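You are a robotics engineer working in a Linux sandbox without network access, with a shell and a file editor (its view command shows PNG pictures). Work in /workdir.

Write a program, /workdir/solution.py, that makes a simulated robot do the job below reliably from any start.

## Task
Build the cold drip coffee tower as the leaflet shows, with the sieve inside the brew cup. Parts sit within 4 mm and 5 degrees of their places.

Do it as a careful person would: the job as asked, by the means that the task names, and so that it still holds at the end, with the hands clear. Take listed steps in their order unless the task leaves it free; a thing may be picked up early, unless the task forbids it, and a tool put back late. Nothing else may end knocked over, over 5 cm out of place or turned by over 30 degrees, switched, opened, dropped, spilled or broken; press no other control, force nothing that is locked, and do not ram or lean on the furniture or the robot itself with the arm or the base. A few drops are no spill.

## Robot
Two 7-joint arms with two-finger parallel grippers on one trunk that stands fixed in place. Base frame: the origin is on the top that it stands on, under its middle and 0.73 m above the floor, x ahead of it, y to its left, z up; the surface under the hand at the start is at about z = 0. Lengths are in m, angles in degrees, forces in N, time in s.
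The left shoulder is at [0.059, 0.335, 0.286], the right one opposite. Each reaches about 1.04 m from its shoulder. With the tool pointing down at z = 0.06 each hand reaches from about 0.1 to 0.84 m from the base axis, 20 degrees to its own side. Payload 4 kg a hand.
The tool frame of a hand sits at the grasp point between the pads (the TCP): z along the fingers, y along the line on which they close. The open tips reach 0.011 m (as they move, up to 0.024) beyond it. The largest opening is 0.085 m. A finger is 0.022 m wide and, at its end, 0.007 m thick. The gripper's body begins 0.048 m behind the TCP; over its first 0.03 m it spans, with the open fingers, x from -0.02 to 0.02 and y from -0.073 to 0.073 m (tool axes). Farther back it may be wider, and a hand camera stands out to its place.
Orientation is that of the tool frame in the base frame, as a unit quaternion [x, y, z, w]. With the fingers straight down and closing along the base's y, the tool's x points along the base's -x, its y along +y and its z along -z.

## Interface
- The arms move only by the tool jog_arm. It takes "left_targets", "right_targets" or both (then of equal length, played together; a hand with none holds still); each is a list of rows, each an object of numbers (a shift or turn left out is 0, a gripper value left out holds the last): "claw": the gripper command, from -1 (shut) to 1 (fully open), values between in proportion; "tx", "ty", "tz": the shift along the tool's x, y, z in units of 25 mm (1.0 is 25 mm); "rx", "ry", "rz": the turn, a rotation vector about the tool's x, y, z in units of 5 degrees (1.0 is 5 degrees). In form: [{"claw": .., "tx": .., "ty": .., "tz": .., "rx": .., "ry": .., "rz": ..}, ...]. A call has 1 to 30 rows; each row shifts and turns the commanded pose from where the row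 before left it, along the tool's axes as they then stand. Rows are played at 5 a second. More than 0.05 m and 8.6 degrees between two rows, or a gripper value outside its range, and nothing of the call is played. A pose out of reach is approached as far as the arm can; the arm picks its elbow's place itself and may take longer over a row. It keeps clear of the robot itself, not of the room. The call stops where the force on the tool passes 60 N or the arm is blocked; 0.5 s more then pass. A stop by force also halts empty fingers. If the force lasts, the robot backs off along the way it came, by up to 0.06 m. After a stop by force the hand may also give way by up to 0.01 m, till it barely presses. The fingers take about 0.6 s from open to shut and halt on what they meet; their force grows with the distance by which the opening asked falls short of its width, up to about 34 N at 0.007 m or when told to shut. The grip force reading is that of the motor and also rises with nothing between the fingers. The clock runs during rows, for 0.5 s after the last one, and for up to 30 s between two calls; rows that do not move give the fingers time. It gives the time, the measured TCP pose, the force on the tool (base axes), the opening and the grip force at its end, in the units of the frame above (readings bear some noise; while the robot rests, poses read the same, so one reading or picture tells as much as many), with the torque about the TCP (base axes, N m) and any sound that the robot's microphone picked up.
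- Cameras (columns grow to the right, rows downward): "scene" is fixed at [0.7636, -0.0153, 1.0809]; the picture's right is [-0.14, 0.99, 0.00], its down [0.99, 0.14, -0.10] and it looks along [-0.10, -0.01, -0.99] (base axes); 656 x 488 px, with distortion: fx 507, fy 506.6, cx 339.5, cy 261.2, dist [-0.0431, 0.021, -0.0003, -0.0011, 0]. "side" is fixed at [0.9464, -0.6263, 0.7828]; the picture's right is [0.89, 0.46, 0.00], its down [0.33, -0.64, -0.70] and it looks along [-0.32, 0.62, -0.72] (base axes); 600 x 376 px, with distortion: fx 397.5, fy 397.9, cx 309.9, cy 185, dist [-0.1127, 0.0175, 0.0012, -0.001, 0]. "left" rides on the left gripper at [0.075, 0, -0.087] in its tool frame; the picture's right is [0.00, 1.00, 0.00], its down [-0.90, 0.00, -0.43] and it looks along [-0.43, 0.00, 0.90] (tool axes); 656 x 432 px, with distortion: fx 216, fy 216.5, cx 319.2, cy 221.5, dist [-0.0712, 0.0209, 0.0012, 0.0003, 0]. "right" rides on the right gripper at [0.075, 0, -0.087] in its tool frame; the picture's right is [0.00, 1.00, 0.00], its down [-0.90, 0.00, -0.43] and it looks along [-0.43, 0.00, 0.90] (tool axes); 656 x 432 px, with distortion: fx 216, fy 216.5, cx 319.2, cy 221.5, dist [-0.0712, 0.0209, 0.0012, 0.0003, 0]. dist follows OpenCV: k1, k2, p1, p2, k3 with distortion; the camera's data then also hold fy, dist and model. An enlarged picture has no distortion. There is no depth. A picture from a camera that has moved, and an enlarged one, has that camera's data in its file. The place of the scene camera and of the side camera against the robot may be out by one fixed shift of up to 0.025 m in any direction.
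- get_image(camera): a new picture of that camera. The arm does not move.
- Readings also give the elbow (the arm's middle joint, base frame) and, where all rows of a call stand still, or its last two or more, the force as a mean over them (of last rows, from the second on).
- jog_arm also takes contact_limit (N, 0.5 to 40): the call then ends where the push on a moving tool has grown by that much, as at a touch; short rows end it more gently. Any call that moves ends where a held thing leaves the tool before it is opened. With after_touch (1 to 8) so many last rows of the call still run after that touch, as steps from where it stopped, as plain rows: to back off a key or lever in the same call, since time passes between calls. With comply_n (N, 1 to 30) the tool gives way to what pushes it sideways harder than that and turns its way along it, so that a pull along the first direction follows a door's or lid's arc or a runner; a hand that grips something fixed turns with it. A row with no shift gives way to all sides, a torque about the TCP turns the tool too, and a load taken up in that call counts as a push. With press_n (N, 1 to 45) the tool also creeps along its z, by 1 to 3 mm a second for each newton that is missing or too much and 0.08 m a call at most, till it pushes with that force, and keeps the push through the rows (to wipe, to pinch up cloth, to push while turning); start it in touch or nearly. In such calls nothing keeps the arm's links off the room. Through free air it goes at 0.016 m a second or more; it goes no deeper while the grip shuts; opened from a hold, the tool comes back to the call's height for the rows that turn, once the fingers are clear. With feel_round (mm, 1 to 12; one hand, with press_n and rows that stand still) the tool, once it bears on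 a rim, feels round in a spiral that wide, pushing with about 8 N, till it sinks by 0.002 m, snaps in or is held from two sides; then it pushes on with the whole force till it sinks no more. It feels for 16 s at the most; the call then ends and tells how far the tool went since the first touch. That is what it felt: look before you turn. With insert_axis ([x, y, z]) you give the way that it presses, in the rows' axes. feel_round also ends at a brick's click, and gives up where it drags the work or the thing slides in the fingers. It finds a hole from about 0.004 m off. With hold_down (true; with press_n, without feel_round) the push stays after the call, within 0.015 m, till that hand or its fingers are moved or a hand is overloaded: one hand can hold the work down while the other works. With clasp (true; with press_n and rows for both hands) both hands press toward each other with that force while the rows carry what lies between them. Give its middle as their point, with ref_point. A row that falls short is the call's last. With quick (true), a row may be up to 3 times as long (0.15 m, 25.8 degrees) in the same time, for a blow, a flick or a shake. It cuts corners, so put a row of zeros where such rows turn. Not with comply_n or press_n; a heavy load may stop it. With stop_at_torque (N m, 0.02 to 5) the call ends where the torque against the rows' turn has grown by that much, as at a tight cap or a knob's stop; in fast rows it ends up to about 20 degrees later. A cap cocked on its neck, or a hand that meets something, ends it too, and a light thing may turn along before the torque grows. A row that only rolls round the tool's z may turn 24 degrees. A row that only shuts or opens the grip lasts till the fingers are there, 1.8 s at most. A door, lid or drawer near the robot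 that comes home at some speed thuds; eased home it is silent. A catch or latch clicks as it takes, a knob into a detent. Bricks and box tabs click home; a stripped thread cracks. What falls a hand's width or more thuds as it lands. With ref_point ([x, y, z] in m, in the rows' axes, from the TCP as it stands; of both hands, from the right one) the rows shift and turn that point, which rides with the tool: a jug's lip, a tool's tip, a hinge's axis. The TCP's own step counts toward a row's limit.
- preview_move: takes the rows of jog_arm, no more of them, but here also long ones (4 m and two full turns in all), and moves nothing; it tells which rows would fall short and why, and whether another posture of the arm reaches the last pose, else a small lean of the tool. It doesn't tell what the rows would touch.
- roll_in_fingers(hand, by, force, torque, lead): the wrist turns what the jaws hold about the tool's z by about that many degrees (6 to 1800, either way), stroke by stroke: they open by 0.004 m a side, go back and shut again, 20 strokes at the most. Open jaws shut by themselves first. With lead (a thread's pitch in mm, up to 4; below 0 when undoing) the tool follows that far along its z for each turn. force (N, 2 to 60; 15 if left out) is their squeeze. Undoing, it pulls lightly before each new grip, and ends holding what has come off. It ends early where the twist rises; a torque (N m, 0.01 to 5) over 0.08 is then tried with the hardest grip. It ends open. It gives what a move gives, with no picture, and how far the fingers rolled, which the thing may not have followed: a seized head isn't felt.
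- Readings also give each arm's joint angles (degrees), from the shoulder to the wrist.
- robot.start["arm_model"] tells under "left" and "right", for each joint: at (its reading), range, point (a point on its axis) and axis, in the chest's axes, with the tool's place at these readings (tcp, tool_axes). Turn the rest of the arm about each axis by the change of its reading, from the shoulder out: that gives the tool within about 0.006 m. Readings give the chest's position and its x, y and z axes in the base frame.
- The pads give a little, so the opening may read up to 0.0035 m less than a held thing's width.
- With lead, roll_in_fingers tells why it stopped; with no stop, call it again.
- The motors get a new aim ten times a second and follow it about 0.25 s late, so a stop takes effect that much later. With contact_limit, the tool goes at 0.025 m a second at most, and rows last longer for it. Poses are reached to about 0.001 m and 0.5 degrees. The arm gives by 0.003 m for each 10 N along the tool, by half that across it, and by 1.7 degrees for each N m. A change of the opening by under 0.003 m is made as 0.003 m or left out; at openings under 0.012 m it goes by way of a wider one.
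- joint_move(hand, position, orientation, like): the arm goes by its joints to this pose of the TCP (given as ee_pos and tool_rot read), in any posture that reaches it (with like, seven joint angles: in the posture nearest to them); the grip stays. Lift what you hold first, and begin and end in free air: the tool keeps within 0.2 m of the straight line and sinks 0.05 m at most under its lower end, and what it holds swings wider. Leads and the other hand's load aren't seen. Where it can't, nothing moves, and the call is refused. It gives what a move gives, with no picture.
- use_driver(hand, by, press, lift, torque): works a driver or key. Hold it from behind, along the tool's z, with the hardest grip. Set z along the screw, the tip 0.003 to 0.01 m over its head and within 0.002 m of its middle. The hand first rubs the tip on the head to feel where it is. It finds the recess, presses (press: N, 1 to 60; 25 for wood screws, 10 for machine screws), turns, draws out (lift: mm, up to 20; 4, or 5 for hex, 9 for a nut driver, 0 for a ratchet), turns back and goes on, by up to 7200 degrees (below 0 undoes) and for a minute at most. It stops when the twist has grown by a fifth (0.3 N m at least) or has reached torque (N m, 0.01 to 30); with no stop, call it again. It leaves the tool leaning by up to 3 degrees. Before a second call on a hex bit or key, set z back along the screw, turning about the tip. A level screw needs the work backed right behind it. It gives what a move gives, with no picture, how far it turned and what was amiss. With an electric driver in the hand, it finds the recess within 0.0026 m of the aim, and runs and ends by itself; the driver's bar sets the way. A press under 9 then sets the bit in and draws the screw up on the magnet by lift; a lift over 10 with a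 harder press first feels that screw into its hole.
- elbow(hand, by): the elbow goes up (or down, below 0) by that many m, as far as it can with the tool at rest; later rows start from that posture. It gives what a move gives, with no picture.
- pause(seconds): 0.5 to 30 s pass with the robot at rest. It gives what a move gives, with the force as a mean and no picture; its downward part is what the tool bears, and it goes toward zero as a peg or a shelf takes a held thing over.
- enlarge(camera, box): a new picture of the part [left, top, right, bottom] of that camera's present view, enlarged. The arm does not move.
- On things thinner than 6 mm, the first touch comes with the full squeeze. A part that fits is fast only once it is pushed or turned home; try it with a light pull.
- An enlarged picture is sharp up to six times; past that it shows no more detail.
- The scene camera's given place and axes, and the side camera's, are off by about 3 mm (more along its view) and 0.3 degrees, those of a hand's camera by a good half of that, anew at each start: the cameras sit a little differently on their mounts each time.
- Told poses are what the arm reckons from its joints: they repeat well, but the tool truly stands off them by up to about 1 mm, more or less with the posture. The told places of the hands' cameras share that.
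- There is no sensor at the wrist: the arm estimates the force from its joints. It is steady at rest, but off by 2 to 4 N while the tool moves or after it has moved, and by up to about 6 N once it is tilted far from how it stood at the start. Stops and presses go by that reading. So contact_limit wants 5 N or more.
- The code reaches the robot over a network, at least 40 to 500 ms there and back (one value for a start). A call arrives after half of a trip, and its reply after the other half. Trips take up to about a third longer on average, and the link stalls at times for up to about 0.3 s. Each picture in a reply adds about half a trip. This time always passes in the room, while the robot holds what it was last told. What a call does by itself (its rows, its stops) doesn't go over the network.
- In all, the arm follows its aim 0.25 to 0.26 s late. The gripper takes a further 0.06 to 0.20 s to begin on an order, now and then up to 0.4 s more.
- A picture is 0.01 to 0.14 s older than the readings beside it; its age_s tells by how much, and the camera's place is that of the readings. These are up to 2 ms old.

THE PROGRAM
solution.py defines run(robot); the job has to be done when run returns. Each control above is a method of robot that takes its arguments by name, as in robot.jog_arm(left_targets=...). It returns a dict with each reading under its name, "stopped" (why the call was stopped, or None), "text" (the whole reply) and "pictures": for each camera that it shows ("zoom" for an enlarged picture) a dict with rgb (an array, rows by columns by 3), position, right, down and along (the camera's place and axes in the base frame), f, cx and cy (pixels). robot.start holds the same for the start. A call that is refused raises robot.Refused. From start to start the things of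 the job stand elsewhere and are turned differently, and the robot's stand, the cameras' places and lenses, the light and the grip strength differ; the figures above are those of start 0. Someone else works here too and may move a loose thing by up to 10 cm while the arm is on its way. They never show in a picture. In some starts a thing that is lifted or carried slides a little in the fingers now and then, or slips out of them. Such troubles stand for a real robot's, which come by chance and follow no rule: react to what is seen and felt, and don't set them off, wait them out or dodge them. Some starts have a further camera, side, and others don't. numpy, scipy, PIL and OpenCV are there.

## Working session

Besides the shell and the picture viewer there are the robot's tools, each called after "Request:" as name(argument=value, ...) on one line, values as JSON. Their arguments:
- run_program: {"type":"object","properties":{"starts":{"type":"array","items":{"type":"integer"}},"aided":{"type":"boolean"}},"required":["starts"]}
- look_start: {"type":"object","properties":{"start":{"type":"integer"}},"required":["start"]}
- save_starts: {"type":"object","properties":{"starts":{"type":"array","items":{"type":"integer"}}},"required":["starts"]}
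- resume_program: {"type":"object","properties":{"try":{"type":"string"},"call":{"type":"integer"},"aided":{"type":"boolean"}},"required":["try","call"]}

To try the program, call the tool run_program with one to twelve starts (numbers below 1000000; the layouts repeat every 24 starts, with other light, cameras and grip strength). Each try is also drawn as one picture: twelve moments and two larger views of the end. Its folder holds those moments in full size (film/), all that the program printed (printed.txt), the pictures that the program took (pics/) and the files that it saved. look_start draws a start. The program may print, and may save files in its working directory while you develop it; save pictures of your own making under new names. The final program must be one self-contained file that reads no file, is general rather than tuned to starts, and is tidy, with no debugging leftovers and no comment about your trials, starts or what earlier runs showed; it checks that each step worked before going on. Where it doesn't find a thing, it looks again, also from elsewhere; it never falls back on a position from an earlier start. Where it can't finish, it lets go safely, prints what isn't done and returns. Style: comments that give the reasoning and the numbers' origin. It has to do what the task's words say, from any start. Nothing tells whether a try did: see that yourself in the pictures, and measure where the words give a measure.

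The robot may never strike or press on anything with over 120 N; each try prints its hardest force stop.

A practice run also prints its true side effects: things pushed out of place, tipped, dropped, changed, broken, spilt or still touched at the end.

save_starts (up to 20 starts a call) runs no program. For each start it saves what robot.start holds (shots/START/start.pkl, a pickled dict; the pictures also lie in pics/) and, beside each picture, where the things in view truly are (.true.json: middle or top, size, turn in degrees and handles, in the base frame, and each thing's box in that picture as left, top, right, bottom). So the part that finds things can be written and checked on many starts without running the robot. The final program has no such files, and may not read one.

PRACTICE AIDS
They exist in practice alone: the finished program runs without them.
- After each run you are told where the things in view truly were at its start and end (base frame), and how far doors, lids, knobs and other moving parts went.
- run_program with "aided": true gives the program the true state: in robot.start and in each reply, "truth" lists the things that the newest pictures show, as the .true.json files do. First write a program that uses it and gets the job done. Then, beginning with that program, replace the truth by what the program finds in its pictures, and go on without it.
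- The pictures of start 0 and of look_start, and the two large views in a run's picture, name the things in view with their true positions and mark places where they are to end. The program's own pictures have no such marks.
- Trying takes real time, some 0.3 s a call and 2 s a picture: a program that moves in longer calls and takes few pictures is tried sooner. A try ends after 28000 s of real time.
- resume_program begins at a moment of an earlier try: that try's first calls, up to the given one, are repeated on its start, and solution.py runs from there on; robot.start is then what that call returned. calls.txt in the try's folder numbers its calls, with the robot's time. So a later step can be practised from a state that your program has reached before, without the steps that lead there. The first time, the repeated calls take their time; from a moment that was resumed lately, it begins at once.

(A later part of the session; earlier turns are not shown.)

```bash
cd /workdir && cat src/g_job.py
```

```text
# ---------------------------------------------------------------- the job

# The leaflet's steps: the part, the step whose part bears it (0 is the base), and the figures of its Place.
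# The fingers are too thick to open inside the cup, so the sieve is let go 15 mm over the cup's floor.
STEPS = {1: (CARAFE, 0, (0, 0, 20), 5),
         **{2 + post: (LONG_POST, 0, PITCH / MM * way + (0, 0, 6), 14) for post, way in enumerate(around(3))},
         5: (RING, 0, (0, 0, 136), 22),
         6: (CUP, 5, (0, 0, -23), 32),
         7: (SIEVE, 6, (0, 0, 4.5), 55.5, 15),
         8: (DISH, 6, (0, 0, 53), 7),
         **{9 + post: (SHORT_POST, 2 + post, (0, 0, 139), 13) for post in range(3)},
         12: (RING, 0, (0, 0, 230), 14),
         13: (RESERVOIR, 12, (0, 0, -20), 29),
         14: (LID, 13, (0, 0, 97), 7),
         15: (ROD, 14, (0, 0, -62), 81)}
TRIES = 8  # for each step


class Job:
    def __init__(self, robot):
        readings = dict(robot.start)
        self.setbacks = (Trouble, robot.Refused)
        self.arms = [Arm(robot, name, readings) for name in HANDS]
        self.scene = Camera(robot, "scene")
        self.table = Table()
        self.plan = Planner(self.table, self.arms)
        self.mat = None  # low and high corner
        self.origin = None  # where the part in hand was taken from
        self.failures = 0  # at the present step

    # ---- moving

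    def go(self, arm, goal, within=6 * MM):
        *stops, goal = self.plan.route(arm, goal)
        stride = 28 * MM if arm.load else 45 * MM
        for stop in stops:
            if min(norm(stop.p - arm.pose.p) + 0.1 * norm(turn_between(stop.R, arm.pose.R)), norm(stop.p - goal.p)) > 3 * MM:
                arm.move(stop, stride, max(within, 6 * MM))
        arm.move(goal, stride, within)

    @staticmethod
    def parking(arm):
        """High beside the arm's own end of the mat, where it hides nothing from the scene camera."""
        return Pose((0.42, arm.side * 0.52, 0.34), turn(UP * arm.side * 150 * DEG) @ DOWN)

    def park(self, arm):
        goal = self.parking(arm)
        if arm.load:
            goal = Pose(goal.p, arm.pose.R)
        if norm(arm.pose.p - goal.p) > 30 * MM:
            self.go(arm, goal, 25 * MM)
        if not arm.load:
            arm.unwind(goal)

    # ---- finding things

    def places(self, margin):
        return tiles(self.mat[0] - (margin, margin, 0), self.mat[1] + (margin, margin, 0))

    def scene_views(self, margin):
        """Enlarged pictures along the mat, which overlap by more than a ring's width."""
        low, high = self.mat
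        reach = (high[0] - low[0]) / 2 + margin + 70 * MM
        middles = np.linspace(low[1] + 0.1 - margin, high[1] - 0.1 + margin, 2 + int((high[1] - low[1]) / 0.3))
        return [self.scene.look(camera_pose(self.scene.lens), ((low[0] + high[0]) / 2, y, low[2]) + reach * around(12),
                                [arm.hand for arm in self.arms]) for y in middles]

    def measure_mat(self, view):
        self.scene.mat, points = find_mat(view)
        self.mat = np.percentile(points, (0.5, 99.5), axis=0)

    def learn_hand(self, arm, base):
        """Looks at the base with the hand turned four ways, which parts the camera's error from the base's place."""
        # Nothing as laid out stands higher than 0.17 m.
        over = Pose(base.pose.p * (1, 1, 0) + UP * 0.22, DOWN)
        turns = over * spins(24)
        views = []
        for roll, pitch in ((-135, 0), (-45, 12), (45, 0), (135, -12)):
            tool = turns[np.argmin(np.abs(arm.posture(turns)[3] + arm.side * roll * DEG))]
            if not views:
                arm.move(tool.raised_to(0.3))
            arm.move(tool.twisted(np.r_[0, 0, 0, tool.R[:, 1] * pitch * DEG], base.middle))
            if not views:
                wide = arm.look(base.surroundings(70 * MM))
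                arm.camera.mat = find_mat(wide)[0]
                base, _ = locate([wide], base, (), spans((45, 45, 0)), leeway(base, (2, 2, 2), 0, 3), True)
            views.append(arm.look(base.surroundings(10 * MM)))
        base = Thing(BASE, Pose(base.pose.p, frame_on(UP, base.pose.R[:, 0])).raised_to(MAT))
        base = calibrate(views, base, leeway(base, (5, 5, 2), 0, 3))
        arm.move(arm.pose.raised_to(0.3))
        arm.move(self.parking(arm), within=25 * MM)
        if min(agreement([view], [base], ()) for view in views) < LIKELY:
            raise Trouble("the base is not where it was seen")
        return base

    def get_ready(self):
        """Finds the base, ties the three cameras together on it, and finds the parts."""
        for arm in self.arms:
            arm.move(arm.pose.raised_to(max(arm.pose.p[2], 0.34)), within=25 * MM)
            arm.unwind(self.parking(arm))
            arm.move(self.parking(arm), within=25 * MM)
        for camera in (self.scene, *(arm.camera for arm in self.arms)):
            camera.offset, camera.error = np.zeros(3), np.zeros(6)
        whole = self.scene.look(camera_pose(self.scene.lens))
        self.measure_mat(whole)
        views = self.scene_views(0)
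        seen, value = self.table.find(BASE, views, self.places(0))
        if value < LIKELY:
            raise Trouble("the base is not in sight")
        left = self.learn_hand(self.arms[0], Thing(BASE, seen.pose.raised_to(MAT)))
        right = self.learn_hand(self.arms[1], left)
        if norm(left.pose.p - right.pose.p) > 8 * MM:
            raise Trouble("the base has been moved")
        base = Thing(BASE, Pose((left.pose.p + right.pose.p) / 2, frame_on(UP, left.pose.R[:, 0] + right.pose.R[:, 0])))
        for camera, own in ((self.arms[0].camera, left), (self.arms[1].camera, right), (self.scene, seen)):
            camera.offset = base.pose.p - own.pose.p
        self.table.begin(base)
        self.measure_mat(whole)
        self.table.gather(views, self.places(0))
        self.table.note_fixtures(views, self.places(0))
        self.table.gather(views, self.places(0), FALLEN)
        self.table.first_view, self.table.first_parts = whole, [Thing(part.shape, part.pose) for part in self.table.loose]

    def survey(self):
        """Checks every loose part from above, and looks for any that is missing: from above, then with the hands."""
        table = self.table
        for arm in self.arms:
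            self.park(arm)
        margin = 0.1
        views = self.scene_views(margin)
        for thing in table.confirm(views, [thing for thing in table.loose if all(arm.load is not thing for arm in self.arms)]):
            table.lose(thing)
        view = best_view(views, table.tower[0].middle)
        if agreement([view], table.tower, table.loose) < LIKELY:
            moved = spun([view], search([view], table.tower, (), spans((110, 110, 0))), ())
            if agreement([view], moved, table.loose) > LIKELY:
                table.move_tower(moved, True)
        # Should the first look itself have erred, the part is where nothing has changed; so every fourth search is a free one.
        table.changes = None
        if table.missing() and self.failures % 4:
            table.note_changes(self.scene.look(camera_pose(self.scene.lens)))
        table.gather(views, self.places(margin))
        table.gather(views, self.places(margin), FALLEN)
        low, high = self.mat
        for y in np.linspace(low[1] + 0.05, high[1] - 0.05, 5):
            arm = self.arms[int(y < 0)]
            if not table.missing() or arm.load:
                continue
            centre = np.array([(low[0] + high[0]) / 2, y, table.level])
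            self.park(self.plan.other(arm))
            self.go(arm, self.plan.vantage(arm, centre, centre + 0.42 * UP + 0.12 * around(8), np.zeros(8)), 25 * MM)
            view = arm.look(centre + 0.3 * around(12))
            table.gather([view], [place for place in self.places(margin) if abs(place[1] - y) < 0.16], FALLEN)

    def audit(self):
        """Looks at the whole tower from either side, and strikes off the parts that are no longer in it."""
        table, views = self.table, []
        skin = np.concatenate([thing.skin for thing in table.tower])
        centre = (skin.min(0) + skin.max(0)) / 2
        for arm in self.arms:
            if not arm.load:
                self.park(self.plan.other(arm))
                eyes = self.plan.side_eyes(arm, centre + UP * 50 * MM)
                self.go(arm, self.plan.vantage(arm, centre, eyes, 8 * eyes[:, 2]), 25 * MM)
                views.append(arm.look(skin))
        self.register(views, 0)
        parts = table.tower[:0:-1]
        for thing in parts:
            others = table.things(thing)
            if sum(len(view.marks([thing], others, 5)[0]) for view in views) >= 40:  # the sieve, for one, is hidden
                if locate(views, thing, others, spans((2, 2, 0)), leeway(thing, (1, 1, 1), 1), count=1)[1] < SURE:
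                    table.lose(thing)
        if len(table.tower) <= len(parts):
            raise Trouble("parts have come off the tower")

    # ---- taking

    def inspect(self, arm, thing, tool):
        """Measures the thing from two sides, ending over it, and checks that its neighbours are where they were."""
        table = self.table
        hover = tool.shifted(-tool.axis * HOVER)
        asides = hover.shifted(70 * MM * around(8) + 20 * MM * UP)
        eyes = (asides * arm.mount).p
        parallax = angle(eyes - thing.middle, (hover * arm.mount).p - thing.middle)
        hidden = [1 - in_sight(thing.skin, eye, [Hand(pose, arm.opening), *table.things(thing)]).mean()
                  for eye, pose in zip(eyes, asides)]
        costs = (np.maximum(arm.strain(asides) - 0.5, 0) * 2 + hidden - parallax
                 + np.maximum(1 - table.clearance(asides.at(arm.skin)) / (25 * MM), 0) * 2)
        self.go(arm, asides[np.argmin(costs)])
        frame = thing.surroundings(20 * MM if thing.upright else 40 * MM)  # a lying part may be the other way round
        views = [arm.look(frame)]
        self.go(arm, hover)
        views.append(arm.look(frame))
        others = table.things(thing)
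        if thing.upright:
            found, _ = locate(views, thing, others, leeway(thing, (12, 12, 10), 0, 4), leeway(thing, (2, 2, 2), 1, 2))
        else:
            # From above, a tilt is seen only roughly, so the search starts wide, led by the colours, and closes in.
            found = thing
            for shift, lean in ((20, 35), (10, 15), (4, 6)):
                coarse, fine = leeway(found, (shift, shift, shift), lean, 6), leeway(found, (2, 2, 2), 4, 2)
                found = right_way_round(views, locate(views, found, others, coarse, fine, shift > 4)[0], others)
        if min(likeness([view], found, others) for view in views) < LIKELY:
            table.mirages.append(thing)
            raise Lost(thing, "is not where it was seen")
        thing.pose = found.pose
        near = [other for other in table.loose if other is not thing and norm(other.middle - thing.middle) < 0.19]
        if near and self.failures < 3:
            for other in table.confirm([arm.look(np.concatenate([other.surroundings(15 * MM) for other in near]))], near):
                raise Lost(other, "has been moved")

    def look_closer(self, thing):
        arm = self.arms[int(thing.middle[1] < 0)]
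        self.park(self.plan.other(arm))
        eyes = thing.middle + np.concatenate([height * UP + 0.06 * around(8) for height in (0.24, 0.32, 0.4)])
        hover = self.plan.vantage(arm, thing.middle, eyes, 5 * eyes[:, 2])
        self.inspect(arm, thing, hover.shifted(hover.axis * HOVER))

    def take(self, choice, place):
        """Grips the chosen part and lifts it clear. The choice is made anew where a closer look speaks against it."""
        for _ in range(3):
            arm, thing, grasp, spin = choice
            self.park(self.plan.other(arm))
            arm.grip(grasp.width + 2 * grasp.slack)
            planned = (thing.pose * spin * grasp.pose)[0]
            self.inspect(arm, thing, planned)
            tool = (thing.pose * spin * grasp.pose)[0]
            if norm(turn_between(tool.R, planned.R)) < 10 * DEG and self.plan.taking(arm, thing, grasp, spin)[1] is not None:
                break
            choice = self.plan.choose([thing], place)
            if choice is None:
                raise Trouble(f"there is no way to take the {thing.shape.name}")
        else:
            raise Trouble(f"the {thing.shape.name} looks different each time")
        back = tool.shifted(-tool.axis * HOVER)
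        if norm(back.p - arm.pose.p) > 5 * MM:
            arm.move(back)
        arm.move(tool.shifted(-tool.axis * 50 * MM), 15 * MM, 0.8 * MM)
        view = arm.look(thing.surroundings(10 * MM))
        if locate([view], thing, self.table.things(thing), spans((2, 2, 0)), spans((1, 1, 1)), count=1)[1] < LIKELY:
            arm.move(back, 15 * MM)
            raise Lost(thing, "has just been moved")
        if arm.feel(tool, 4.5 * MM) > 3 * MM:
            arm.move(back, 15 * MM)
            raise Trouble(f"the hand met something on its way to the {thing.shape.name}")
        arm.move(tool, within=1 * MM)
        arm.grip(0)
        if abs(arm.opening - grasp.width) > 4.5 * MM:
            arm.grip(grasp.width + 2 * grasp.slack)
            arm.move(back, 15 * MM)
            self.table.mirages.append(thing)
            raise Lost(thing, "was not between the fingers")
        self.origin = arm.pinched(thing).pose
        arm.load, arm.in_hand, arm.held_width = thing, arm.pose.inverse() * self.origin, arm.opening
        arm.move(arm.pose.shifted(UP * 35 * MM), 7 * MM)
        return arm

    # ---- setting down

    def register(self, views, least=LIKELY):
        """Lines the views up on the tower, so that a part is measured against it and not against the arms.

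        What the views agree on is taken to be a move of the tower itself, which is returned.
        """
        tower, others = self.table.tower, self.table.things(*self.table.tower)
        about, fits = tower[0].middle, []
        for start in (tower, search(views, tower, others, spans((5, 5, 0)))):
            twist = refine(views, start, others, leeway(tower[0], (1, 1, 1), 0, 0.3)) * (1, 1, 0, 0, 0, 1)
            fits.append([thing.twisted(twist, start[0].middle) for thing in start])
        found = max(fits, key=lambda fit: agreement(views, fit, others) + 0.04 * (fit is fits[0]))
        for view in views:
            view.shift = -refine([view], found, others, spans((0.7, 0.7, 1)))[:3]
        if agreement(views, found, others) < least:
            raise Upset("the tower is not where it was seen")
        moved = found[0].middle - about
        self.table.move_tower(found, norm(moved) > 3.5 * MM or all(thing.shape is not RING for thing in tower))
        return moved

    def sight(self, arm, thing, place, shift, lean, least=LIKELY):
        """Measures the part with both hands' cameras; it may be so far out (mm, degrees). Tells whether it was seen."""
        table = self.table
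        anchors = table.tower if place.support in table.tower else []
        near = np.concatenate([thing.surroundings(shift * MM)] + [anchor.skin for anchor in anchors])
        near = near[(norm(near - place.pose.p - UP * place.entry) < 0.09) | (np.arange(len(near)) < len(thing.skin))]
        views = [one.look(near, [self.plan.other(one).hand]) for one in (arm, self.plan.other(arm))]
        moved = self.register(views) if anchors else 0
        if arm.load:
            # Between the pads a part can slide and swing, but hardly move across them. A ring's rim has more play.
            guess, ring = arm.pinched(thing), lean / 3 if thing.shape.holes else 0
            coarse = spans((shift, 2, shift), (ring, lean, ring), arm.pose.R)
            fine = spans((1.5, 1, 1.5), (2, 2, 2) if ring else (0.7, 2, 0.7), arm.pose.R)
        else:
            guess = Thing(thing.shape, thing.pose.shifted(moved))
            coarse, fine = leeway(guess, (shift, shift, shift), lean), leeway(guess, (1.5, 1.5, 1.5), 2, 2)
        # Little shows of a part that is down in its place, and that little fits many poses nearly as well.
        trust = 0.15 if norm(thing.pose.p - place.pose.p) < place.drop + 4 * MM else 0.04
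        found, value = locate(views, guess, table.things(thing), coarse, fine, trust=trust)
        if value > least:
            thing.pose = found.pose
            if arm.load:
                arm.in_hand = arm.pose.inverse() * thing.pose
        return value > least

    @staticmethod
    def seat(thing, place):
        """The thing's pose at the place, turned about its axis as little as it may be."""
        seat = place.pose
        R = turn(swing(thing.pose.axis, seat.axis)) @ thing.pose.R
        if thing.shape.holes:
            R = seat.R @ turn(UP * 120 * DEG * np.round(turn_between(seat.R, R)[2] / (120 * DEG)))
        return Pose(seat.p, R)

    def miss(self, thing, place, lift):
        """How far any point of the thing is from where it would be so high over its seat."""
        return norm(thing.skin - self.seat(thing, place).shifted(UP * lift).at(thing.shape.skin)).max()

    def aim(self, arm, place, lift):
        return self.seat(arm.load, place).shifted(UP * lift) * arm.in_hand.inverse()

    def insert(self, arm, place, dither):
        """Lines the held part up just over its mouth and lowers it in. Tells whether it has got down to its seat."""
        thing, over = arm.load, place.entry + 6 * MM
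        for _ in range(4):
            arm.move(self.aim(arm, place, over), 8 * MM, 1 * MM)
            if not self.sight(arm, thing, place, 6, 5) and not self.sight(arm, thing, place, 22, 14):
                return False
            if self.miss(thing, place, over) < 2.5 * MM:
                break
        else:
            return False
        arm.move(self.aim(arm, place, over - 2 * MM).shifted(dither), within=0.6 * MM)
        left = arm.feel(self.aim(arm, place, place.drop).shifted(dither), 2 * MM)
        if self.sight(arm, thing, place, 5, 5):
            left = max(thing.middle[2] - place.pose.p[2] - place.drop - thing.shape.height / 2,
                       self.miss(thing, place, place.drop) - 2 * MM)
        return left < 3 * MM

    def let_go(self, arm, release):
        arm.load = None
        arm.grip(arm.held_width + 2 * release)
        arm.move(arm.pose.shifted(-arm.pose.axis * 25 * MM), 6 * MM)
        arm.move(arm.pose.shifted(-arm.pose.axis * (HOVER - 25 * MM)), 20 * MM)

    def goal(self, arm, place):
        """The tool's pose for letting go at the place. A part that cannot get there as it is held is put back."""
        thing = arm.load
        _, tool = self.plan.setting(arm, thing, arm.in_hand.inverse(), round(arm.held_width, 3), place)
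        if tool is None:
            self.put_back(arm)
            raise Trouble(f"the {thing.shape.name} was held badly")
        return tool

    def put(self, arm, place):
        """Sets the held part in its place, lets go and checks that it sits there."""
        thing, watcher = arm.load, self.plan.other(arm)
        tool = self.goal(arm, place)
        self.park(watcher)
        self.go(arm, tool.shifted(UP * (place.entry - place.drop + ARRIVAL)))
        self.go(watcher, self.plan.watch_pose(arm, place), 25 * MM)
        watcher.grip(WIDEST)
        # A second and third attempt are a little to either side, in case the pictures mislead.
        for dither in (np.zeros(3), np.zeros(3), *(1.2 * MM * around(3))):
            if not self.sight(arm, thing, place, 22, 14):
                raise Trouble(f"the {thing.shape.name} is not seen in the hand")
            if self.insert(arm, place, dither):
                break
            arm.move(arm.pose.shifted(UP * (place.pose.p[2] + place.entry + 15 * MM - thing.pose.p[2])), 6 * MM)
        else:
            raise Upset(f"the {thing.shape.name} does not go in")
        # The play of the joints would add up from storey to storey, so a part is eased toward the base's own axis.
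        off = (self.table.foot - thing.middle) * (1, 1, 0)
        if 0.6 * MM < norm(off) < 6 * MM:
            arm.move(arm.pose.shifted(unit(off) * min(norm(off), 2 * MM)))
        self.let_go(arm, place.release)
        self.check(arm, thing, place)

    def check(self, arm, thing, place):
        """Makes sure that the part sits in its place. The cup hides the sieve from all but a view from above."""
        seat = self.seat(thing, place)
        for attempt in range(3):
            thing.pose = seat
            if attempt:
                eyes = thing.middle + 0.3 * UP + 0.05 * attempt * around(8)
                self.go(arm, self.plan.vantage(arm, thing.middle, eyes, np.zeros(8)), 25 * MM)
            seen = self.sight(arm, thing, place, 4, 3, SURE) or self.sight(arm, thing, place, 12, 15, SURE)
            if seen and self.miss(thing, place, 0) < 3.5 * MM:
                # Of the measured pose only the play to the side is kept; the rest follows from what bears the part.
                thing.pose = Pose(np.r_[thing.middle[:2], place.pose.p[2]], place.pose.R)
                return
        raise Trouble(f"the {thing.shape.name} does not sit right") if seen else Lost(thing, "is not in its place")

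    def set_down(self, arm, tool):
        """Lowers the held part till it is borne, at about that pose of the tool. If that is in a hole, it feels round."""
        self.go(arm, tool.shifted(UP * 45 * MM))
        for dither in (np.zeros(3), *(3 * MM * around(6)), np.zeros(3)):
            arm.move(arm.pose.raised_to(tool.p[2] + 45 * MM), 8 * MM)
            arm.move(tool.shifted(dither + UP * 40 * MM), within=1 * MM)
            if arm.feel(tool.shifted(dither), 4 * MM) < 6 * MM:
                break
        self.let_go(arm, 4 * MM)

    def put_back(self, arm):
        self.set_down(arm, self.origin * arm.in_hand.inverse())

    # ---- the steps

    def holder(self):
        return next((arm for arm in self.arms if arm.load), None)

    def free_spot(self, thing, axis):
        """The roomiest place on the mat near the thing, within easy reach, for it to rest with its axis that way."""
        low, high = self.mat
        resting = Thing(thing.shape, thing.shape.resting(thing.middle, axis, self.table.level))
        shifts = lattice(spans((200, 200, 0)), 20 * MM, 0)[:, :3]
        first, last = resting.box(10 * MM)
        shifts = shifts[np.all((first + shifts > low)[:, :2] & (last + shifts < high)[:, :2], 1)]
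        room = self.table.clearance(shifts[:, None] + resting.skin, [thing])
        beyond = np.maximum(thing.middle[0] + shifts[:, 0] - 0.62, 0)
        best = np.argmax(np.minimum(room, 30 * MM) - 0.05 * norm(shifts) - 0.1 * beyond)
        return Place(resting.twisted(np.r_[shifts[best], 0, 0, 0], resting.middle), (0, 0, 0), 0) if room[best] > 4 * MM else None

    def lay_ready(self, thing, place):
        """Sets the thing on the mat so that it can be taken to the place: standing, or with its top toward the robot."""
        pose = thing.pose
        for axis in [UP] * int(thing.shape.stands) + list(around(8)[[4, 3, 5, 2, 6]]):
            spot = self.free_spot(thing, axis)
            if spot is None:
                continue
            thing.pose = spot.pose
            onward = self.plan.choose([thing], place)
            thing.pose = pose
            choice = onward and self.plan.choose([thing], spot)
            if choice:
                arm = self.take(choice, spot)
                return self.set_down(arm, self.goal(arm, spot))

    def bring(self, shape, place):
        """Brings a part of that shape to the place, in two moves if no one grasp suits both ends."""
        arm = self.holder()
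        if arm and (arm.load.shape is not shape or self.failures % 3 == 0):
            self.put_back(arm)
        if not self.holder():
            things = [thing for thing in self.table.loose if thing.shape is shape]
            if not things:
                raise Trouble(f"no {shape.name} is found")
            choice = self.plan.choose(things, place)
            if not choice:
                self.look_closer(things[0])
                choice = self.plan.choose(things, place)
            if not choice:
                self.lay_ready(things[0], place)
                choice = self.plan.choose(things, place)
            if not choice:
                self.table.mirages.append(things[0])
                raise Lost(things[0], "cannot be taken as it seems to lie")
            arm = self.take(choice, place)
        thing = arm.load
        self.put(arm, place)
        return thing

    def pick_up_reservoir(self):
        """A reservoir that has toppled off its stand leans on other parts or may roll into them, so it is seen to first."""
        table = self.table
        for thing in table.loose:
            if thing.shape is RESERVOIR and (not thing.upright or any(arm.load is thing for arm in self.arms)):
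                if table.stand:
                    self.bring(RESERVOIR, Place(table.stand, (0, 0, 1), 16))
                elif not self.failures:
                    self.lay_ready(thing, Place(table.tower[0], (0, 0, 210), 29))
                return self.survey()

    def steps_left(self):
        return [step for step in STEPS if step not in self.table.seated]

    def next_step(self):
        step = self.steps_left()[0]
        shape, support, *figures = STEPS[step]
        if step == 1 and self.failures < TRIES - 3:
            self.pick_up_reservoir()
        thing = self.bring(shape, Place(self.table.seated[support], *figures))
        self.table.loose.remove(thing)
        self.table.seated[step] = thing

    def build(self):
        """Goes through the steps; after any trouble it takes stock and goes on from what it finds."""
        stale = upset = False
        for _ in range(len(STEPS) * TRIES):
            try:
                if not self.table.tower:
                    self.get_ready()
                    stale = bool(self.table.missing())
                if stale:
                    self.survey()
                if upset or not self.steps_left():
                    self.audit()
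                if not self.steps_left():
                    return
                self.next_step()
                stale, upset, self.failures = False, False, 0
            except self.setbacks as trouble:
                print(f"Trouble: {trouble}.")
                if isinstance(trouble, Lost):
                    self.table.lose(trouble.thing)
                stale, upset, self.failures = True, isinstance(trouble, Upset), self.failures + 1
                if self.failures == TRIES:
                    return
            self.plan.whim = 0.7 * max(0, self.failures - 1)

    def finish(self):
        """Lets go of what is still held, takes the hands clear and tells what is not done."""
        for arm in self.arms:
            try:
                if arm.load:
                    self.put_back(arm)
                if self.table.tower:
                    self.park(arm)
            except self.setbacks as trouble:
                print(f"Trouble: {trouble}.")
        undone = [STEPS[step][0].name for step in self.steps_left()]
        print("Not in place: " + ", ".join(undone) + "." if undone else "The tower is built.")


def run(robot):
    job = Job(robot)
    try:
        job.build()
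    finally:
        job.finish()
```

```bash
cd /workdir && cat src/b_shapes.py src/d_arm.py
```

```text
# ---------------------------------------------------------------- the parts

class Shape:
    """A turned part. All figures are given in mm, with z = 0 at the part's lower end.

    outline: its (r, z) section, counter-clockwise.
    paint:   (colour, r, z) of spots that tell it from other round things.
    grips:   (width, z0, z1) of the stretches that the pads may hold.
    faint:   corners of the outline that show no edge to be trusted.
    opaque:  the sections that block the view, where part of it is glass.
    holes:   radius of the three post holes on the pitch circle.
    tip:     (r, z) of the brass that only one end of a long part has.
    """
    CELL, BORDER = 0.5 * MM, 50 * MM

    def __init__(self, name, outline, paint=(), grips=(), faint=(), opaque=None, holes=None, tip=None):
        self.name = name
        self.outline = np.array(outline, float) * MM
        self.paint = [(colour, r * MM, z * MM) for colour, r, z in paint]
        self.grips = np.array(grips, float).reshape(-1, 3) * MM
        self.corners = [corner for corner, raw in zip(self.outline, outline) if raw[0] > 0 and raw not in faint]
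        self.holes = holes and holes * MM
        self.tip = tip and (tip[0] * MM, tip[1] * MM)
        self.turns = 3 if holes else 24  # how many ways round its axis it may be taken or set
        self.radius, self.height = self.outline.max(0)
        self.bound = np.hypot(self.radius, self.height / 2)
        self.stands = max(r for r, z in self.outline if z == 0) > 0.08 * self.height  # safely, on the bare mat
        self.sides = list(zip(self.outline, np.roll(self.outline, -1, 0)))
        self.walls = MM * np.array([(a, b) for section in opaque or [outline]
                                    for a, b in zip(section, section[1:] + section[:1]) if a[0] or b[0]], float)
        section = np.zeros((int((self.height + 2 * self.BORDER) / self.CELL),
                            int((self.radius + self.BORDER) / self.CELL)), np.uint8)
        cv2.fillPoly(section, [np.round((self.outline + (0, self.BORDER)) / self.CELL).astype(np.int32)], 1)
        self.gaps = self.CELL * (cv2.distanceTransform(1 - section, cv2.DIST_L2, 5)
                                 - cv2.distanceTransform(section, cv2.DIST_L2, 5))
        self.skin = np.concatenate([r * around(max(6, int(2 * np.pi * r / (8 * MM)))) + UP * z for a, b in self.sides
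                                    for r, z in np.linspace(a, b, 1 + int(norm(b - a) / (8 * MM)), endpoint=False)])

    def gap(self, points):
        """The distance of points (part frame) from the part: below 0 inside, and not told beyond BORDER."""
        rows = np.clip((points[..., 2] + self.BORDER) / self.CELL + 0.5, 0, self.gaps.shape[0] - 1)
        columns = np.minimum(np.hypot(points[..., 0], points[..., 1]) / self.CELL + 0.5, self.gaps.shape[1] - 1)
        return self.gaps[rows.astype(int), columns.astype(int)]

    def blocks(self, points, eye):
        """Which points (part frame) the part hides from the eye."""
        hidden = np.zeros(len(points), bool)
        way = unit(eye - points)
        near = norm(np.cross(UP * self.height / 2 - points, way)) < self.bound
        p, d = points[near].T[..., None], way[near].T[..., None]
        # Each wall lies on the cone dz * r = level + dr * z, which a ray meets at the roots of a quadratic.
        (r0, z0), (dr, dz) = self.walls[:, 0].T, (self.walls[:, 1] - self.walls[:, 0]).T
        level = dz * r0 + dr * (p[2] - z0)
        a = dz ** 2 * (d[0] ** 2 + d[1] ** 2) - (dr * d[2]) ** 2 + 1e-30
        b = dz ** 2 * (p[0] * d[0] + p[1] * d[1]) - dr * d[2] * level
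        c = dz ** 2 * (p[0] ** 2 + p[1] ** 2) - level ** 2
        for sign in (-1, 1):
            t = (sign * np.sqrt(np.maximum(b * b - a * c, 0)) - b) / a
            q = p + t * d
            r, z = np.hypot(q[0], q[1]) - r0, q[2] - z0
            along, across = (r * dr + z * dz) / (dr ** 2 + dz ** 2), (r * dz - z * dr) / np.hypot(dr, dz)
            hidden[near] |= ((t > 0.3 * MM) & (along > 0) & (along < 1) & (np.abs(across) < 0.005 * MM)).any(1)
        return hidden

    def edges(self, eye, spacing):
        """Points and tangents (part frame) along the creases and side outlines, as they lie for that eye."""
        points, tangents = [], []
        circles = [(r, UP * z) for r, z in self.corners]
        if self.holes:
            faces = [z for r, z in self.outline if r == self.radius]
            face = max(faces) if eye[2] > 0 else min(faces)
            circles += [(self.holes, PITCH * way + UP * face) for way in around(3)]
        for r, centre in circles:
            ways = around(int(np.clip(2 * np.pi * r / spacing, 8, 100)))
            points.append(centre + r * ways)
            tangents.append(np.cross(UP, ways))
        distance, bearing = np.hypot(eye[0], eye[1]), np.arctan2(eye[1], eye[0])
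        for (r0, z0), (r1, z1) in self.sides:
            if z1 - z0 < 2 * MM:
                continue
            # The outline lies where the wall's normal is square to the line of sight.
            cosine = (r0 + (r1 - r0) / (z1 - z0) * (eye[2] - z0)) / max(distance, 1e-6)
            if abs(cosine) >= 1:
                continue
            for side in (-1, 1):
                way = around(1, bearing + side * np.arccos(cosine))[0]
                a, b = r0 * way + UP * z0, r1 * way + UP * z1
                count = int(np.clip(norm(np.cross(b - a, unit(eye - a))) / spacing, 1, 40))
                points.append(a + (b - a) * ((np.arange(count) + 0.5) / count)[:, None])
                tangents.append(np.tile(unit(b - a), (count, 1)))
        return np.concatenate(points), np.concatenate(tangents)

    def resting(self, middle, axis, level):
        """The pose with the middle over that point and the lowest corner on that level."""
        pose = Pose(np.asarray(middle) - unit(axis) * self.height / 2, frame_on(axis))
        lowest = np.min(self.outline[:, 1] * pose.axis[2] - self.outline[:, 0] * np.hypot(*pose.axis[:2]))
        return pose.shifted(UP * (level - lowest - pose.p[2]))


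# The sizes were measured on enlarged pictures of the parts.
PITCH = 60 * MM  # radius of the circle on which the three posts stand
BASE = Shape("base", [(0, 0), (80, 0), (80, 20), (37.2, 20), (37.2, 25), (34.4, 25), (31.4, 22), (31.4, 20), (0, 20)],
             [("dark", 50, 20), ("dark", 72, 20), ("dark", 15, 20)], faint=[(80, 0), (31.4, 22)], holes=6.4)
CARAFE = Shape("carafe", [(0, 0), (27.5, 0), (30, 3), (30, 50.5), (23, 66.5), (23, 82), (19, 82), (19, 66.5), (0, 66.5)],
               [("black", 21, 82)], [(46, 66.5, 82), (60, 3, 50.5)], faint=[(27.5, 0), (30, 3)],
               opaque=[[(19, 66.5), (23, 66.5), (23, 82), (19, 82)]])
LONG_POST = Shape("long post", [(0, 0), (4, 0), (6, 3), (6, 14), (11, 14), (11, 130), (4.9, 130), (4.9, 146),
                                (2.7, 152), (0, 152)],
                  [("light", 11, 40), ("light", 11, 75), ("light", 11, 110), ("light", 9, 130)], [(22, 14, 130)],
                  faint=[(6, 3), (4.9, 146)], tip=(4.9, 148))
# The flat pad in a ring's hole bears on its two edges, which makes the rim 2.3 mm wider to hold.
RING = Shape("ring", [(26.8, 0), (78, 0), (78, 9), (26.8, 9)], [("dark", 36, 9), ("dark", 72, 9)], [(53.5, 0, 9)],
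             holes=5.6)
CUP = Shape("cup", [(0, 0), (24.3, 0), (26, 2), (26, 32), (32, 32), (32, 36), (26, 36), (26, 60), (24, 60), (23, 59),
                    (23, 4.5), (0, 4.5)],
            [("grey", 29, 36), ("grey", 25, 60), ("grey", 12, 4.5)], [(52, 36, 60)], faint=[(24.3, 0), (23, 59)])
SIEVE = Shape("sieve", [(0, 0), (21.3, 0), (22, 0.8), (22, 3.6), (20, 4), (3, 4), (3, 31.5), (7, 31.5), (7, 42), (6, 44),
                        (0, 44)],
              [("grey", 19, 4), ("grey", 12, 4), ("brass", 3, 44)], [(14, 31.5, 43)], faint=[(21.3, 0), (7, 42)],
              tip=(7, 39))
DISH = Shape("dish", [(0, 0), (22.5, 0), (22.5, 7), (27, 7), (27, 22), (25, 22), (23, 20), (23, 11.6), (0, 11.6)],
             [("grey", 26, 22), ("grey", 4, 11.6), ("grey", 21, 11.6)], [(54, 7, 22)], faint=[(22.5, 0), (23, 20)])
SHORT_POST = Shape("short post", [(0, 15), (5.2, 15), (5.2, 2), (6.7, 0), (11, 0), (11, 85), (4.5, 85), (4.5, 94),
                                  (2.5, 99), (0, 99)],
                   [("dark", 11, 20), ("dark", 11, 45), ("dark", 11, 70), ("dark", 9, 85)], [(22, 0, 85)],
                   faint=[(5.2, 15), (5.2, 2), (4.5, 94)], tip=(4.5, 92))
SPOUT = [(0, 0), (3, 0), (5, 5), (5, 15.4), (22, 15.4), (26, 19.5), (26, 29), (30, 29), (30, 33)]
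RESERVOIR = Shape("reservoir", SPOUT + [(30, 104), (27, 104), (27, 33), (0, 33)],
                  [("blue", 26, 40), ("blue", 26, 70), ("blue", 26, 100), ("blue", 14, 33)], [(60, 33, 104)],
                  faint=[(5, 5), (26, 19.5), (27, 33)], opaque=[SPOUT + [(0, 33)]], tip=(5, 8))
LID = Shape("lid", [(3.5, 0), (24.7, 0), (26.5, 2.5), (26.5, 7), (30, 7), (30, 19), (5.6, 19), (3.5, 16.5)],
            [("light", 11, 19), ("light", 24, 19), ("light", 11, 0), ("light", 21, 0)], [(60, 7, 19)], faint=[(26.5, 2.5)])
ROD = Shape("rod", [(0, 0), (1, 0), (3, 6), (3, 81), (7.8, 81), (7.8, 96), (6.8, 97), (0, 97)],
            [("brass", 4, 97), ("light", 7.8, 89)], [(16, 81, 97)], faint=[(1, 0), (3, 6)], tip=(7.8, 90))
STAND = Shape("stand", [(17, 0), (30, 0), (30, 17), (17, 17)], [("light", 24, 17)])
# What the parts are laid out on counts only as something to keep off, so these sizes are rounded up.
RACK = Shape("rack", [(0, 0), (32, 0), (32, 14.5), (0, 14.5)])
PEG = Shape("peg", [(0, 0), (6, 0), (6, 14), (0, 14)])
BLOCK = Shape("block", [(0, 0), (22, 0), (22, 30), (0, 30)])
BARS = Shape("bars", [(31, 0), (73, 0), (73, 9), (31, 9)])


class Thing:
    """A shape at a pose."""

    def __init__(self, shape, pose):
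        self.shape, self.pose = shape, pose

    @property
    def middle(self):
        return self.pose.at(UP * self.shape.height / 2)

    @property
    def skin(self):
        return self.pose.at(self.shape.skin)

    def box(self, margin):
        """The low and high corners of a box round the thing."""
        axis = self.pose.axis
        half = np.abs(axis) * self.shape.height / 2 + np.sqrt(np.maximum(1 - axis ** 2, 0)) * self.shape.radius + margin
        return self.middle - half, self.middle + half

    def surroundings(self, margin):
        """The thing's outside, pushed out by the margin."""
        skin = self.skin
        return skin + margin * unit(skin - self.middle)

    @property
    def upright(self):
        return angle(self.pose.axis, UP) < 8 * DEG

    def matches(self, other):
        """Whether the other is the same shape at much the same pose."""
        return (other.shape is self.shape and norm(self.middle - other.middle) < 12 * MM
                and angle(self.pose.axis, other.pose.axis) < 25 * DEG)

    def gap(self, points):
        return self.shape.gap(self.pose.local(points))

    def blocks(self, points, eye):
        return self.shape.blocks(self.pose.local(points), self.pose.local(eye))

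    def twisted(self, twist, about):
        return Thing(self.shape, self.pose.twisted(twist, about))

    def reversed(self):
        """The thing end for end, with its longest wall where it is now."""
        a, b = max(self.shape.sides, key=lambda side: side[1][1] - side[0][1])
        return self.twisted(np.r_[0, 0, 0, self.pose.R[:, 0] * np.pi], self.pose.at(UP * (a[1] + b[1]) / 2))


# ---------------------------------------------------------------- the arms

DOWN = np.diag([-1.0, 1.0, -1.0])  # the tool pointing straight down
WIDEST = 85 * MM
ELBOW_UP = [-27, 13, 0, 85, 0, 82, 58]  # either arm's joint angles when it is parked with the elbow straight up


def fingertip(opening):
    """How far the fingertips stand beyond the TCP: 11 mm when open, 24 mm when shut, on links 57.5 mm long."""
    return 11 * MM + np.sqrt((57.5 * MM) ** 2 - (opening / 2 - 5.5 * MM) ** 2) - 44 * MM


@functools.cache
def hand_boxes(opening):
    """Low and high corners (tool frame) of boxes round the hand. The fingers' are tight, the others have 3 mm to spare."""
    half, end = opening / 2 / MM, fingertip(opening) / MM
    finger = [((-11, half, end - 37.5), (11, half + 7.5, end)),
              ((-7, half + 7.5, end - 37.5), (7, half + 13.5, end - 6)),
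              ((-20, half, -48), (20, half + 33, end - 37.5)),
              ((-20, half, -48), (20, half / 2 + 52, end - 55))]
    other = [((x0, -y1, z0), (x1, -y0, z1)) for (x0, y0, z0), (x1, y1, z1) in finger]
    palm, wrist, camera = ((-23, -76, -95), (23, 76, -47)), ((-58, -50, -360), (50, 50, -88)), ((30, -30, -115), (97, 30, -76))
    return np.array(finger + other + [palm, wrist, camera]) * MM


@functools.cache
def hand_skin(opening):
    """Points on the faces of those boxes, closest together on the smallest."""
    points = []
    for low, high in hand_boxes(opening):
        spacing = np.clip(np.prod(high - low) ** (1 / 3) / 4, 5 * MM, 18 * MM)
        lines = [np.linspace(a, b, 2 + int((b - a) / spacing)) for a, b in zip(low, high)]
        block = np.stack(np.meshgrid(*lines), -1).reshape(-1, 3)
        points.append(block[np.any(np.isclose(block, low) | np.isclose(block, high), 1)])
    return np.concatenate(points)


class Hand:
    """A hand at one moment, as something that hides things and is to be kept off."""

    def __init__(self, pose, opening):
        self.pose = pose
        boxes = hand_boxes(round(float(np.clip(opening, 0, WIDEST)), 3))
        self.low, self.high = boxes[:, 0] - 2 * MM, boxes[:, 1] + 2 * MM

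    def blocks(self, points, eye):
        p, way = self.pose.local(points)[:, None], ((eye - points) @ self.pose.R)[:, None] + 1e-12
        crossings = np.sort([(self.low - p) / way, (self.high - p) / way], 0)
        enter, leave = crossings[0].max(-1), crossings[1].min(-1)
        # A box that the ray leaves only beyond the eye is the camera's own housing.
        return np.any((enter < leave) & (leave > 0) & (leave < 1), 1)

    def gap(self, points):
        """The distance from a sausage that holds the whole hand and wrist."""
        q = self.pose.local(points)
        return norm(q - UP * np.clip(q[..., 2:], -0.3, -0.06)) - 0.11


class Arm:
    """One arm with its hand and camera. Its poses are the told ones plus the offset that the camera has shown."""

    def __init__(self, robot, name, readings):
        self.robot, self.name, self.readings = robot, name, readings
        self.side = 1 if name == "left" else -1
        self.camera = Camera(robot, name)
        self.mount = self.pose.inverse() * camera_pose(self.camera.lens)
        model = robot.start["arm_model"][name]
        chest = Pose(readings["chest position"], np.transpose(readings["chest axes"]))
        first, second, _, elbow, _, wrist, _, tcp = chest.at([*model["point"], model["tcp"]])
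        self.shoulder = np.r_[first[:2], second[2]]
        self.upper, self.fore, self.beyond = norm(elbow - second), norm(wrist - elbow), norm(tcp - wrist)
        self.load = None  # the thing held,
        self.in_hand = None  # its pose in the tool frame,
        self.held_width = None  # and the opening read on it

    @property
    def pose(self):
        return Pose(self.readings[self.name + "_ee_pos"] + self.camera.offset,
                    Rotation.from_quat(self.readings[self.name + "_tool_rot"]).as_matrix())

    @property
    def opening(self):
        return self.readings[self.name + "_gripper_width"]

    @property
    def hand(self):
        return Hand(self.pose, self.opening)

    @property
    def skin(self):
        """Points on the hand and its load, in the tool frame."""
        skin = hand_skin(round(float(np.clip(self.opening, 0, WIDEST)), 3))
        return np.r_[skin, self.in_hand.at(self.load.shape.skin)] if self.load else skin

    def look(self, points, hands=()):
        return self.camera.look((self.pose * self.mount).shifted(-self.camera.offset), points, [self.hand, *hands])

    def pinched(self, thing):
        """The thing as flat pads hold a round part: its axis midway between them and square to their closing line."""
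        if thing.shape.holes:
            return thing
        held = self.pose.inverse() * thing.pose
        pinch = held.p + held.axis * dot(UP * 12 * MM - held.p, held.axis)
        return Thing(thing.shape, self.pose * held.twisted(np.r_[0, -pinch[1], 0, swing(held.axis, held.axis * (1, 0, 1))], pinch))

    def wrist_line(self, tool):
        """The distance and way from the shoulder to the wrist, and the ways up and to the left across that line."""
        line = tool.p - tool.axis * self.beyond - self.shoulder
        way = unit(line)
        high = unit(UP - way * way[..., 2:])
        return norm(line), way, high, np.cross(high, way)

    def posture(self, tool):
        """The wrist's distance and its three angles at these tool poses, with the elbow swung out as far as now."""
        _, _, high, left = self.wrist_line(self.pose)
        elbow = self.readings[self.name + "_elbow"] - self.shoulder
        swivel = np.arctan2(elbow @ left, elbow @ high)
        reach, way, high, left = self.wrist_line(tool)
        bulge = np.cos(swivel) * high + np.sin(swivel) * left
        cosine = np.clip((self.fore ** 2 - self.upper ** 2 + reach ** 2) / (2 * reach * self.fore), -1, 1)[..., None]
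        forearm, hinge = cosine * way - np.sqrt(1 - cosine ** 2) * bulge, np.cross(bulge, way)
        sweep = np.arctan2(dot(tool.axis, hinge), dot(tool.axis, np.cross(hinge, forearm)))
        roll = np.arctan2(-dot(forearm, tool.R[..., 1]), dot(forearm, tool.R[..., 0]))
        return reach, sweep, angle(forearm, tool.axis), roll

    def strain(self, tool):
        """0 where the arm is at ease and 1 where plans end; the joints' limits and the straight wrist lie at 1.5 or more."""
        reach, sweep, bend, roll = self.posture(tool)
        longest = self.upper + self.fore
        return np.max([0 * reach, (reach - longest + 0.075) / 0.05, (0.36 - reach) / 0.06, (np.abs(sweep) / DEG - 90) / 40,
                       (bend / DEG - 96) / 14, (35 - bend / DEG) / 15, (np.abs(roll) / DEG - 105) / 45], 0)

    def line(self, a, b, stride, ease=False):
        """Poses from a straight to b, rolling the way round on which the last joint does not pass its stop."""
        lean = swing(a.axis, b.axis)
        roll = turn_between(turn(lean) @ a.R, b.R)[2]
        roll += 2 * np.pi * np.round((self.posture(b)[3] - self.posture(a)[3] - roll) / (2 * np.pi))
        steps = [1.0] * int(np.ceil(max(norm(b.p - a.p) / stride, np.hypot(norm(lean), roll) / (8 * DEG), 0.5)))
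        if ease and len(steps) > 1:
            steps = [0.25, 0.6, *steps[1:], 0.6, 0.25]
        shares = (np.cumsum([0, *steps]) / sum(steps))[:, None]
        return Pose(a.p + shares * (b.p - a.p), turn(shares * lean) @ a.R @ turn(shares * roll * UP))

    def jog(self, rows, **options):
        """Plays the rows. Tells why they were stopped, if they were."""
        for first in range(0, len(rows), 30):
            self.readings.update(self.robot.jog_arm(**{self.name + "_targets": rows[first:first + 30]}, **options))
            if self.load:
                self.load.pose = self.pose * self.in_hand
                if self.opening < self.held_width - 6 * MM:
                    lost, self.load = self.load, None
                    raise Lost(lost, "slipped out of the fingers")
            if "thud" in self.readings["text"]:
                raise Upset("something was heard to fall")
            if self.readings["stopped"]:
                return self.readings["stopped"]
        return None

    def rows(self, goal, stride, ease):
        poses = self.line(self.pose, goal, stride, ease)
        shifts = np.einsum("ni,nij->nj", np.diff(poses.p, axis=0), poses.R[:-1]) / (25 * MM)
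        turns = turn_between(poses.R[:-1], poses.R[1:]) / (5 * DEG)
        return [dict(zip(("tx", "ty", "tz", "rx", "ry", "rz"), map(float, row))) for row in np.c_[shifts, turns]]

    def move(self, goal, stride=40 * MM, within=6 * MM):
        """Goes straight through free air, and makes up what is left while that is more than within."""
        for _ in range(3):
            stopped = self.jog(self.rows(goal, stride, True) + [{}])
            if stopped:
                raise Upset(f"the {self.name} arm was stopped: {stopped}")
            left = norm(self.pose.p - goal.p) + 0.08 * norm(turn_between(self.pose.R, goal.R))
            if left < within:
                return
        if left > within + 3 * MM:
            raise Trouble(f"the {self.name} arm does not reach {np.round(goal.p, 3)}")

    def unwind(self, goal):
        """If the shoulder or the wrist stands the other way round, where it soon meets a stop, goes there by the joints."""
        angles = self.readings[self.name + "_joint angles"]
        if abs(angles[0]) > 90 or min(angles[1], angles[5]) < 0:
            with contextlib.suppress(self.robot.Refused):  # it is tried again whenever the arm is parked
                self.readings.update(self.robot.joint_move(
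                    hand=self.name, position=(goal.p - self.camera.offset).tolist(),
                    orientation=Rotation.from_matrix(goal.R).as_quat().tolist(), like=ELBOW_UP))

    def feel(self, goal, stride):
        """Goes slowly and stops at a touch; 7 N is just over what the force reading may err by. Tells the way left."""
        self.jog(self.rows(goal, stride, False), contact_limit=7)
        return norm(self.pose.p - goal.p)

    def grip(self, opening):
        self.jog([{"claw": float(np.clip(2 * opening / WIDEST - 1, -1, 1))}])
```

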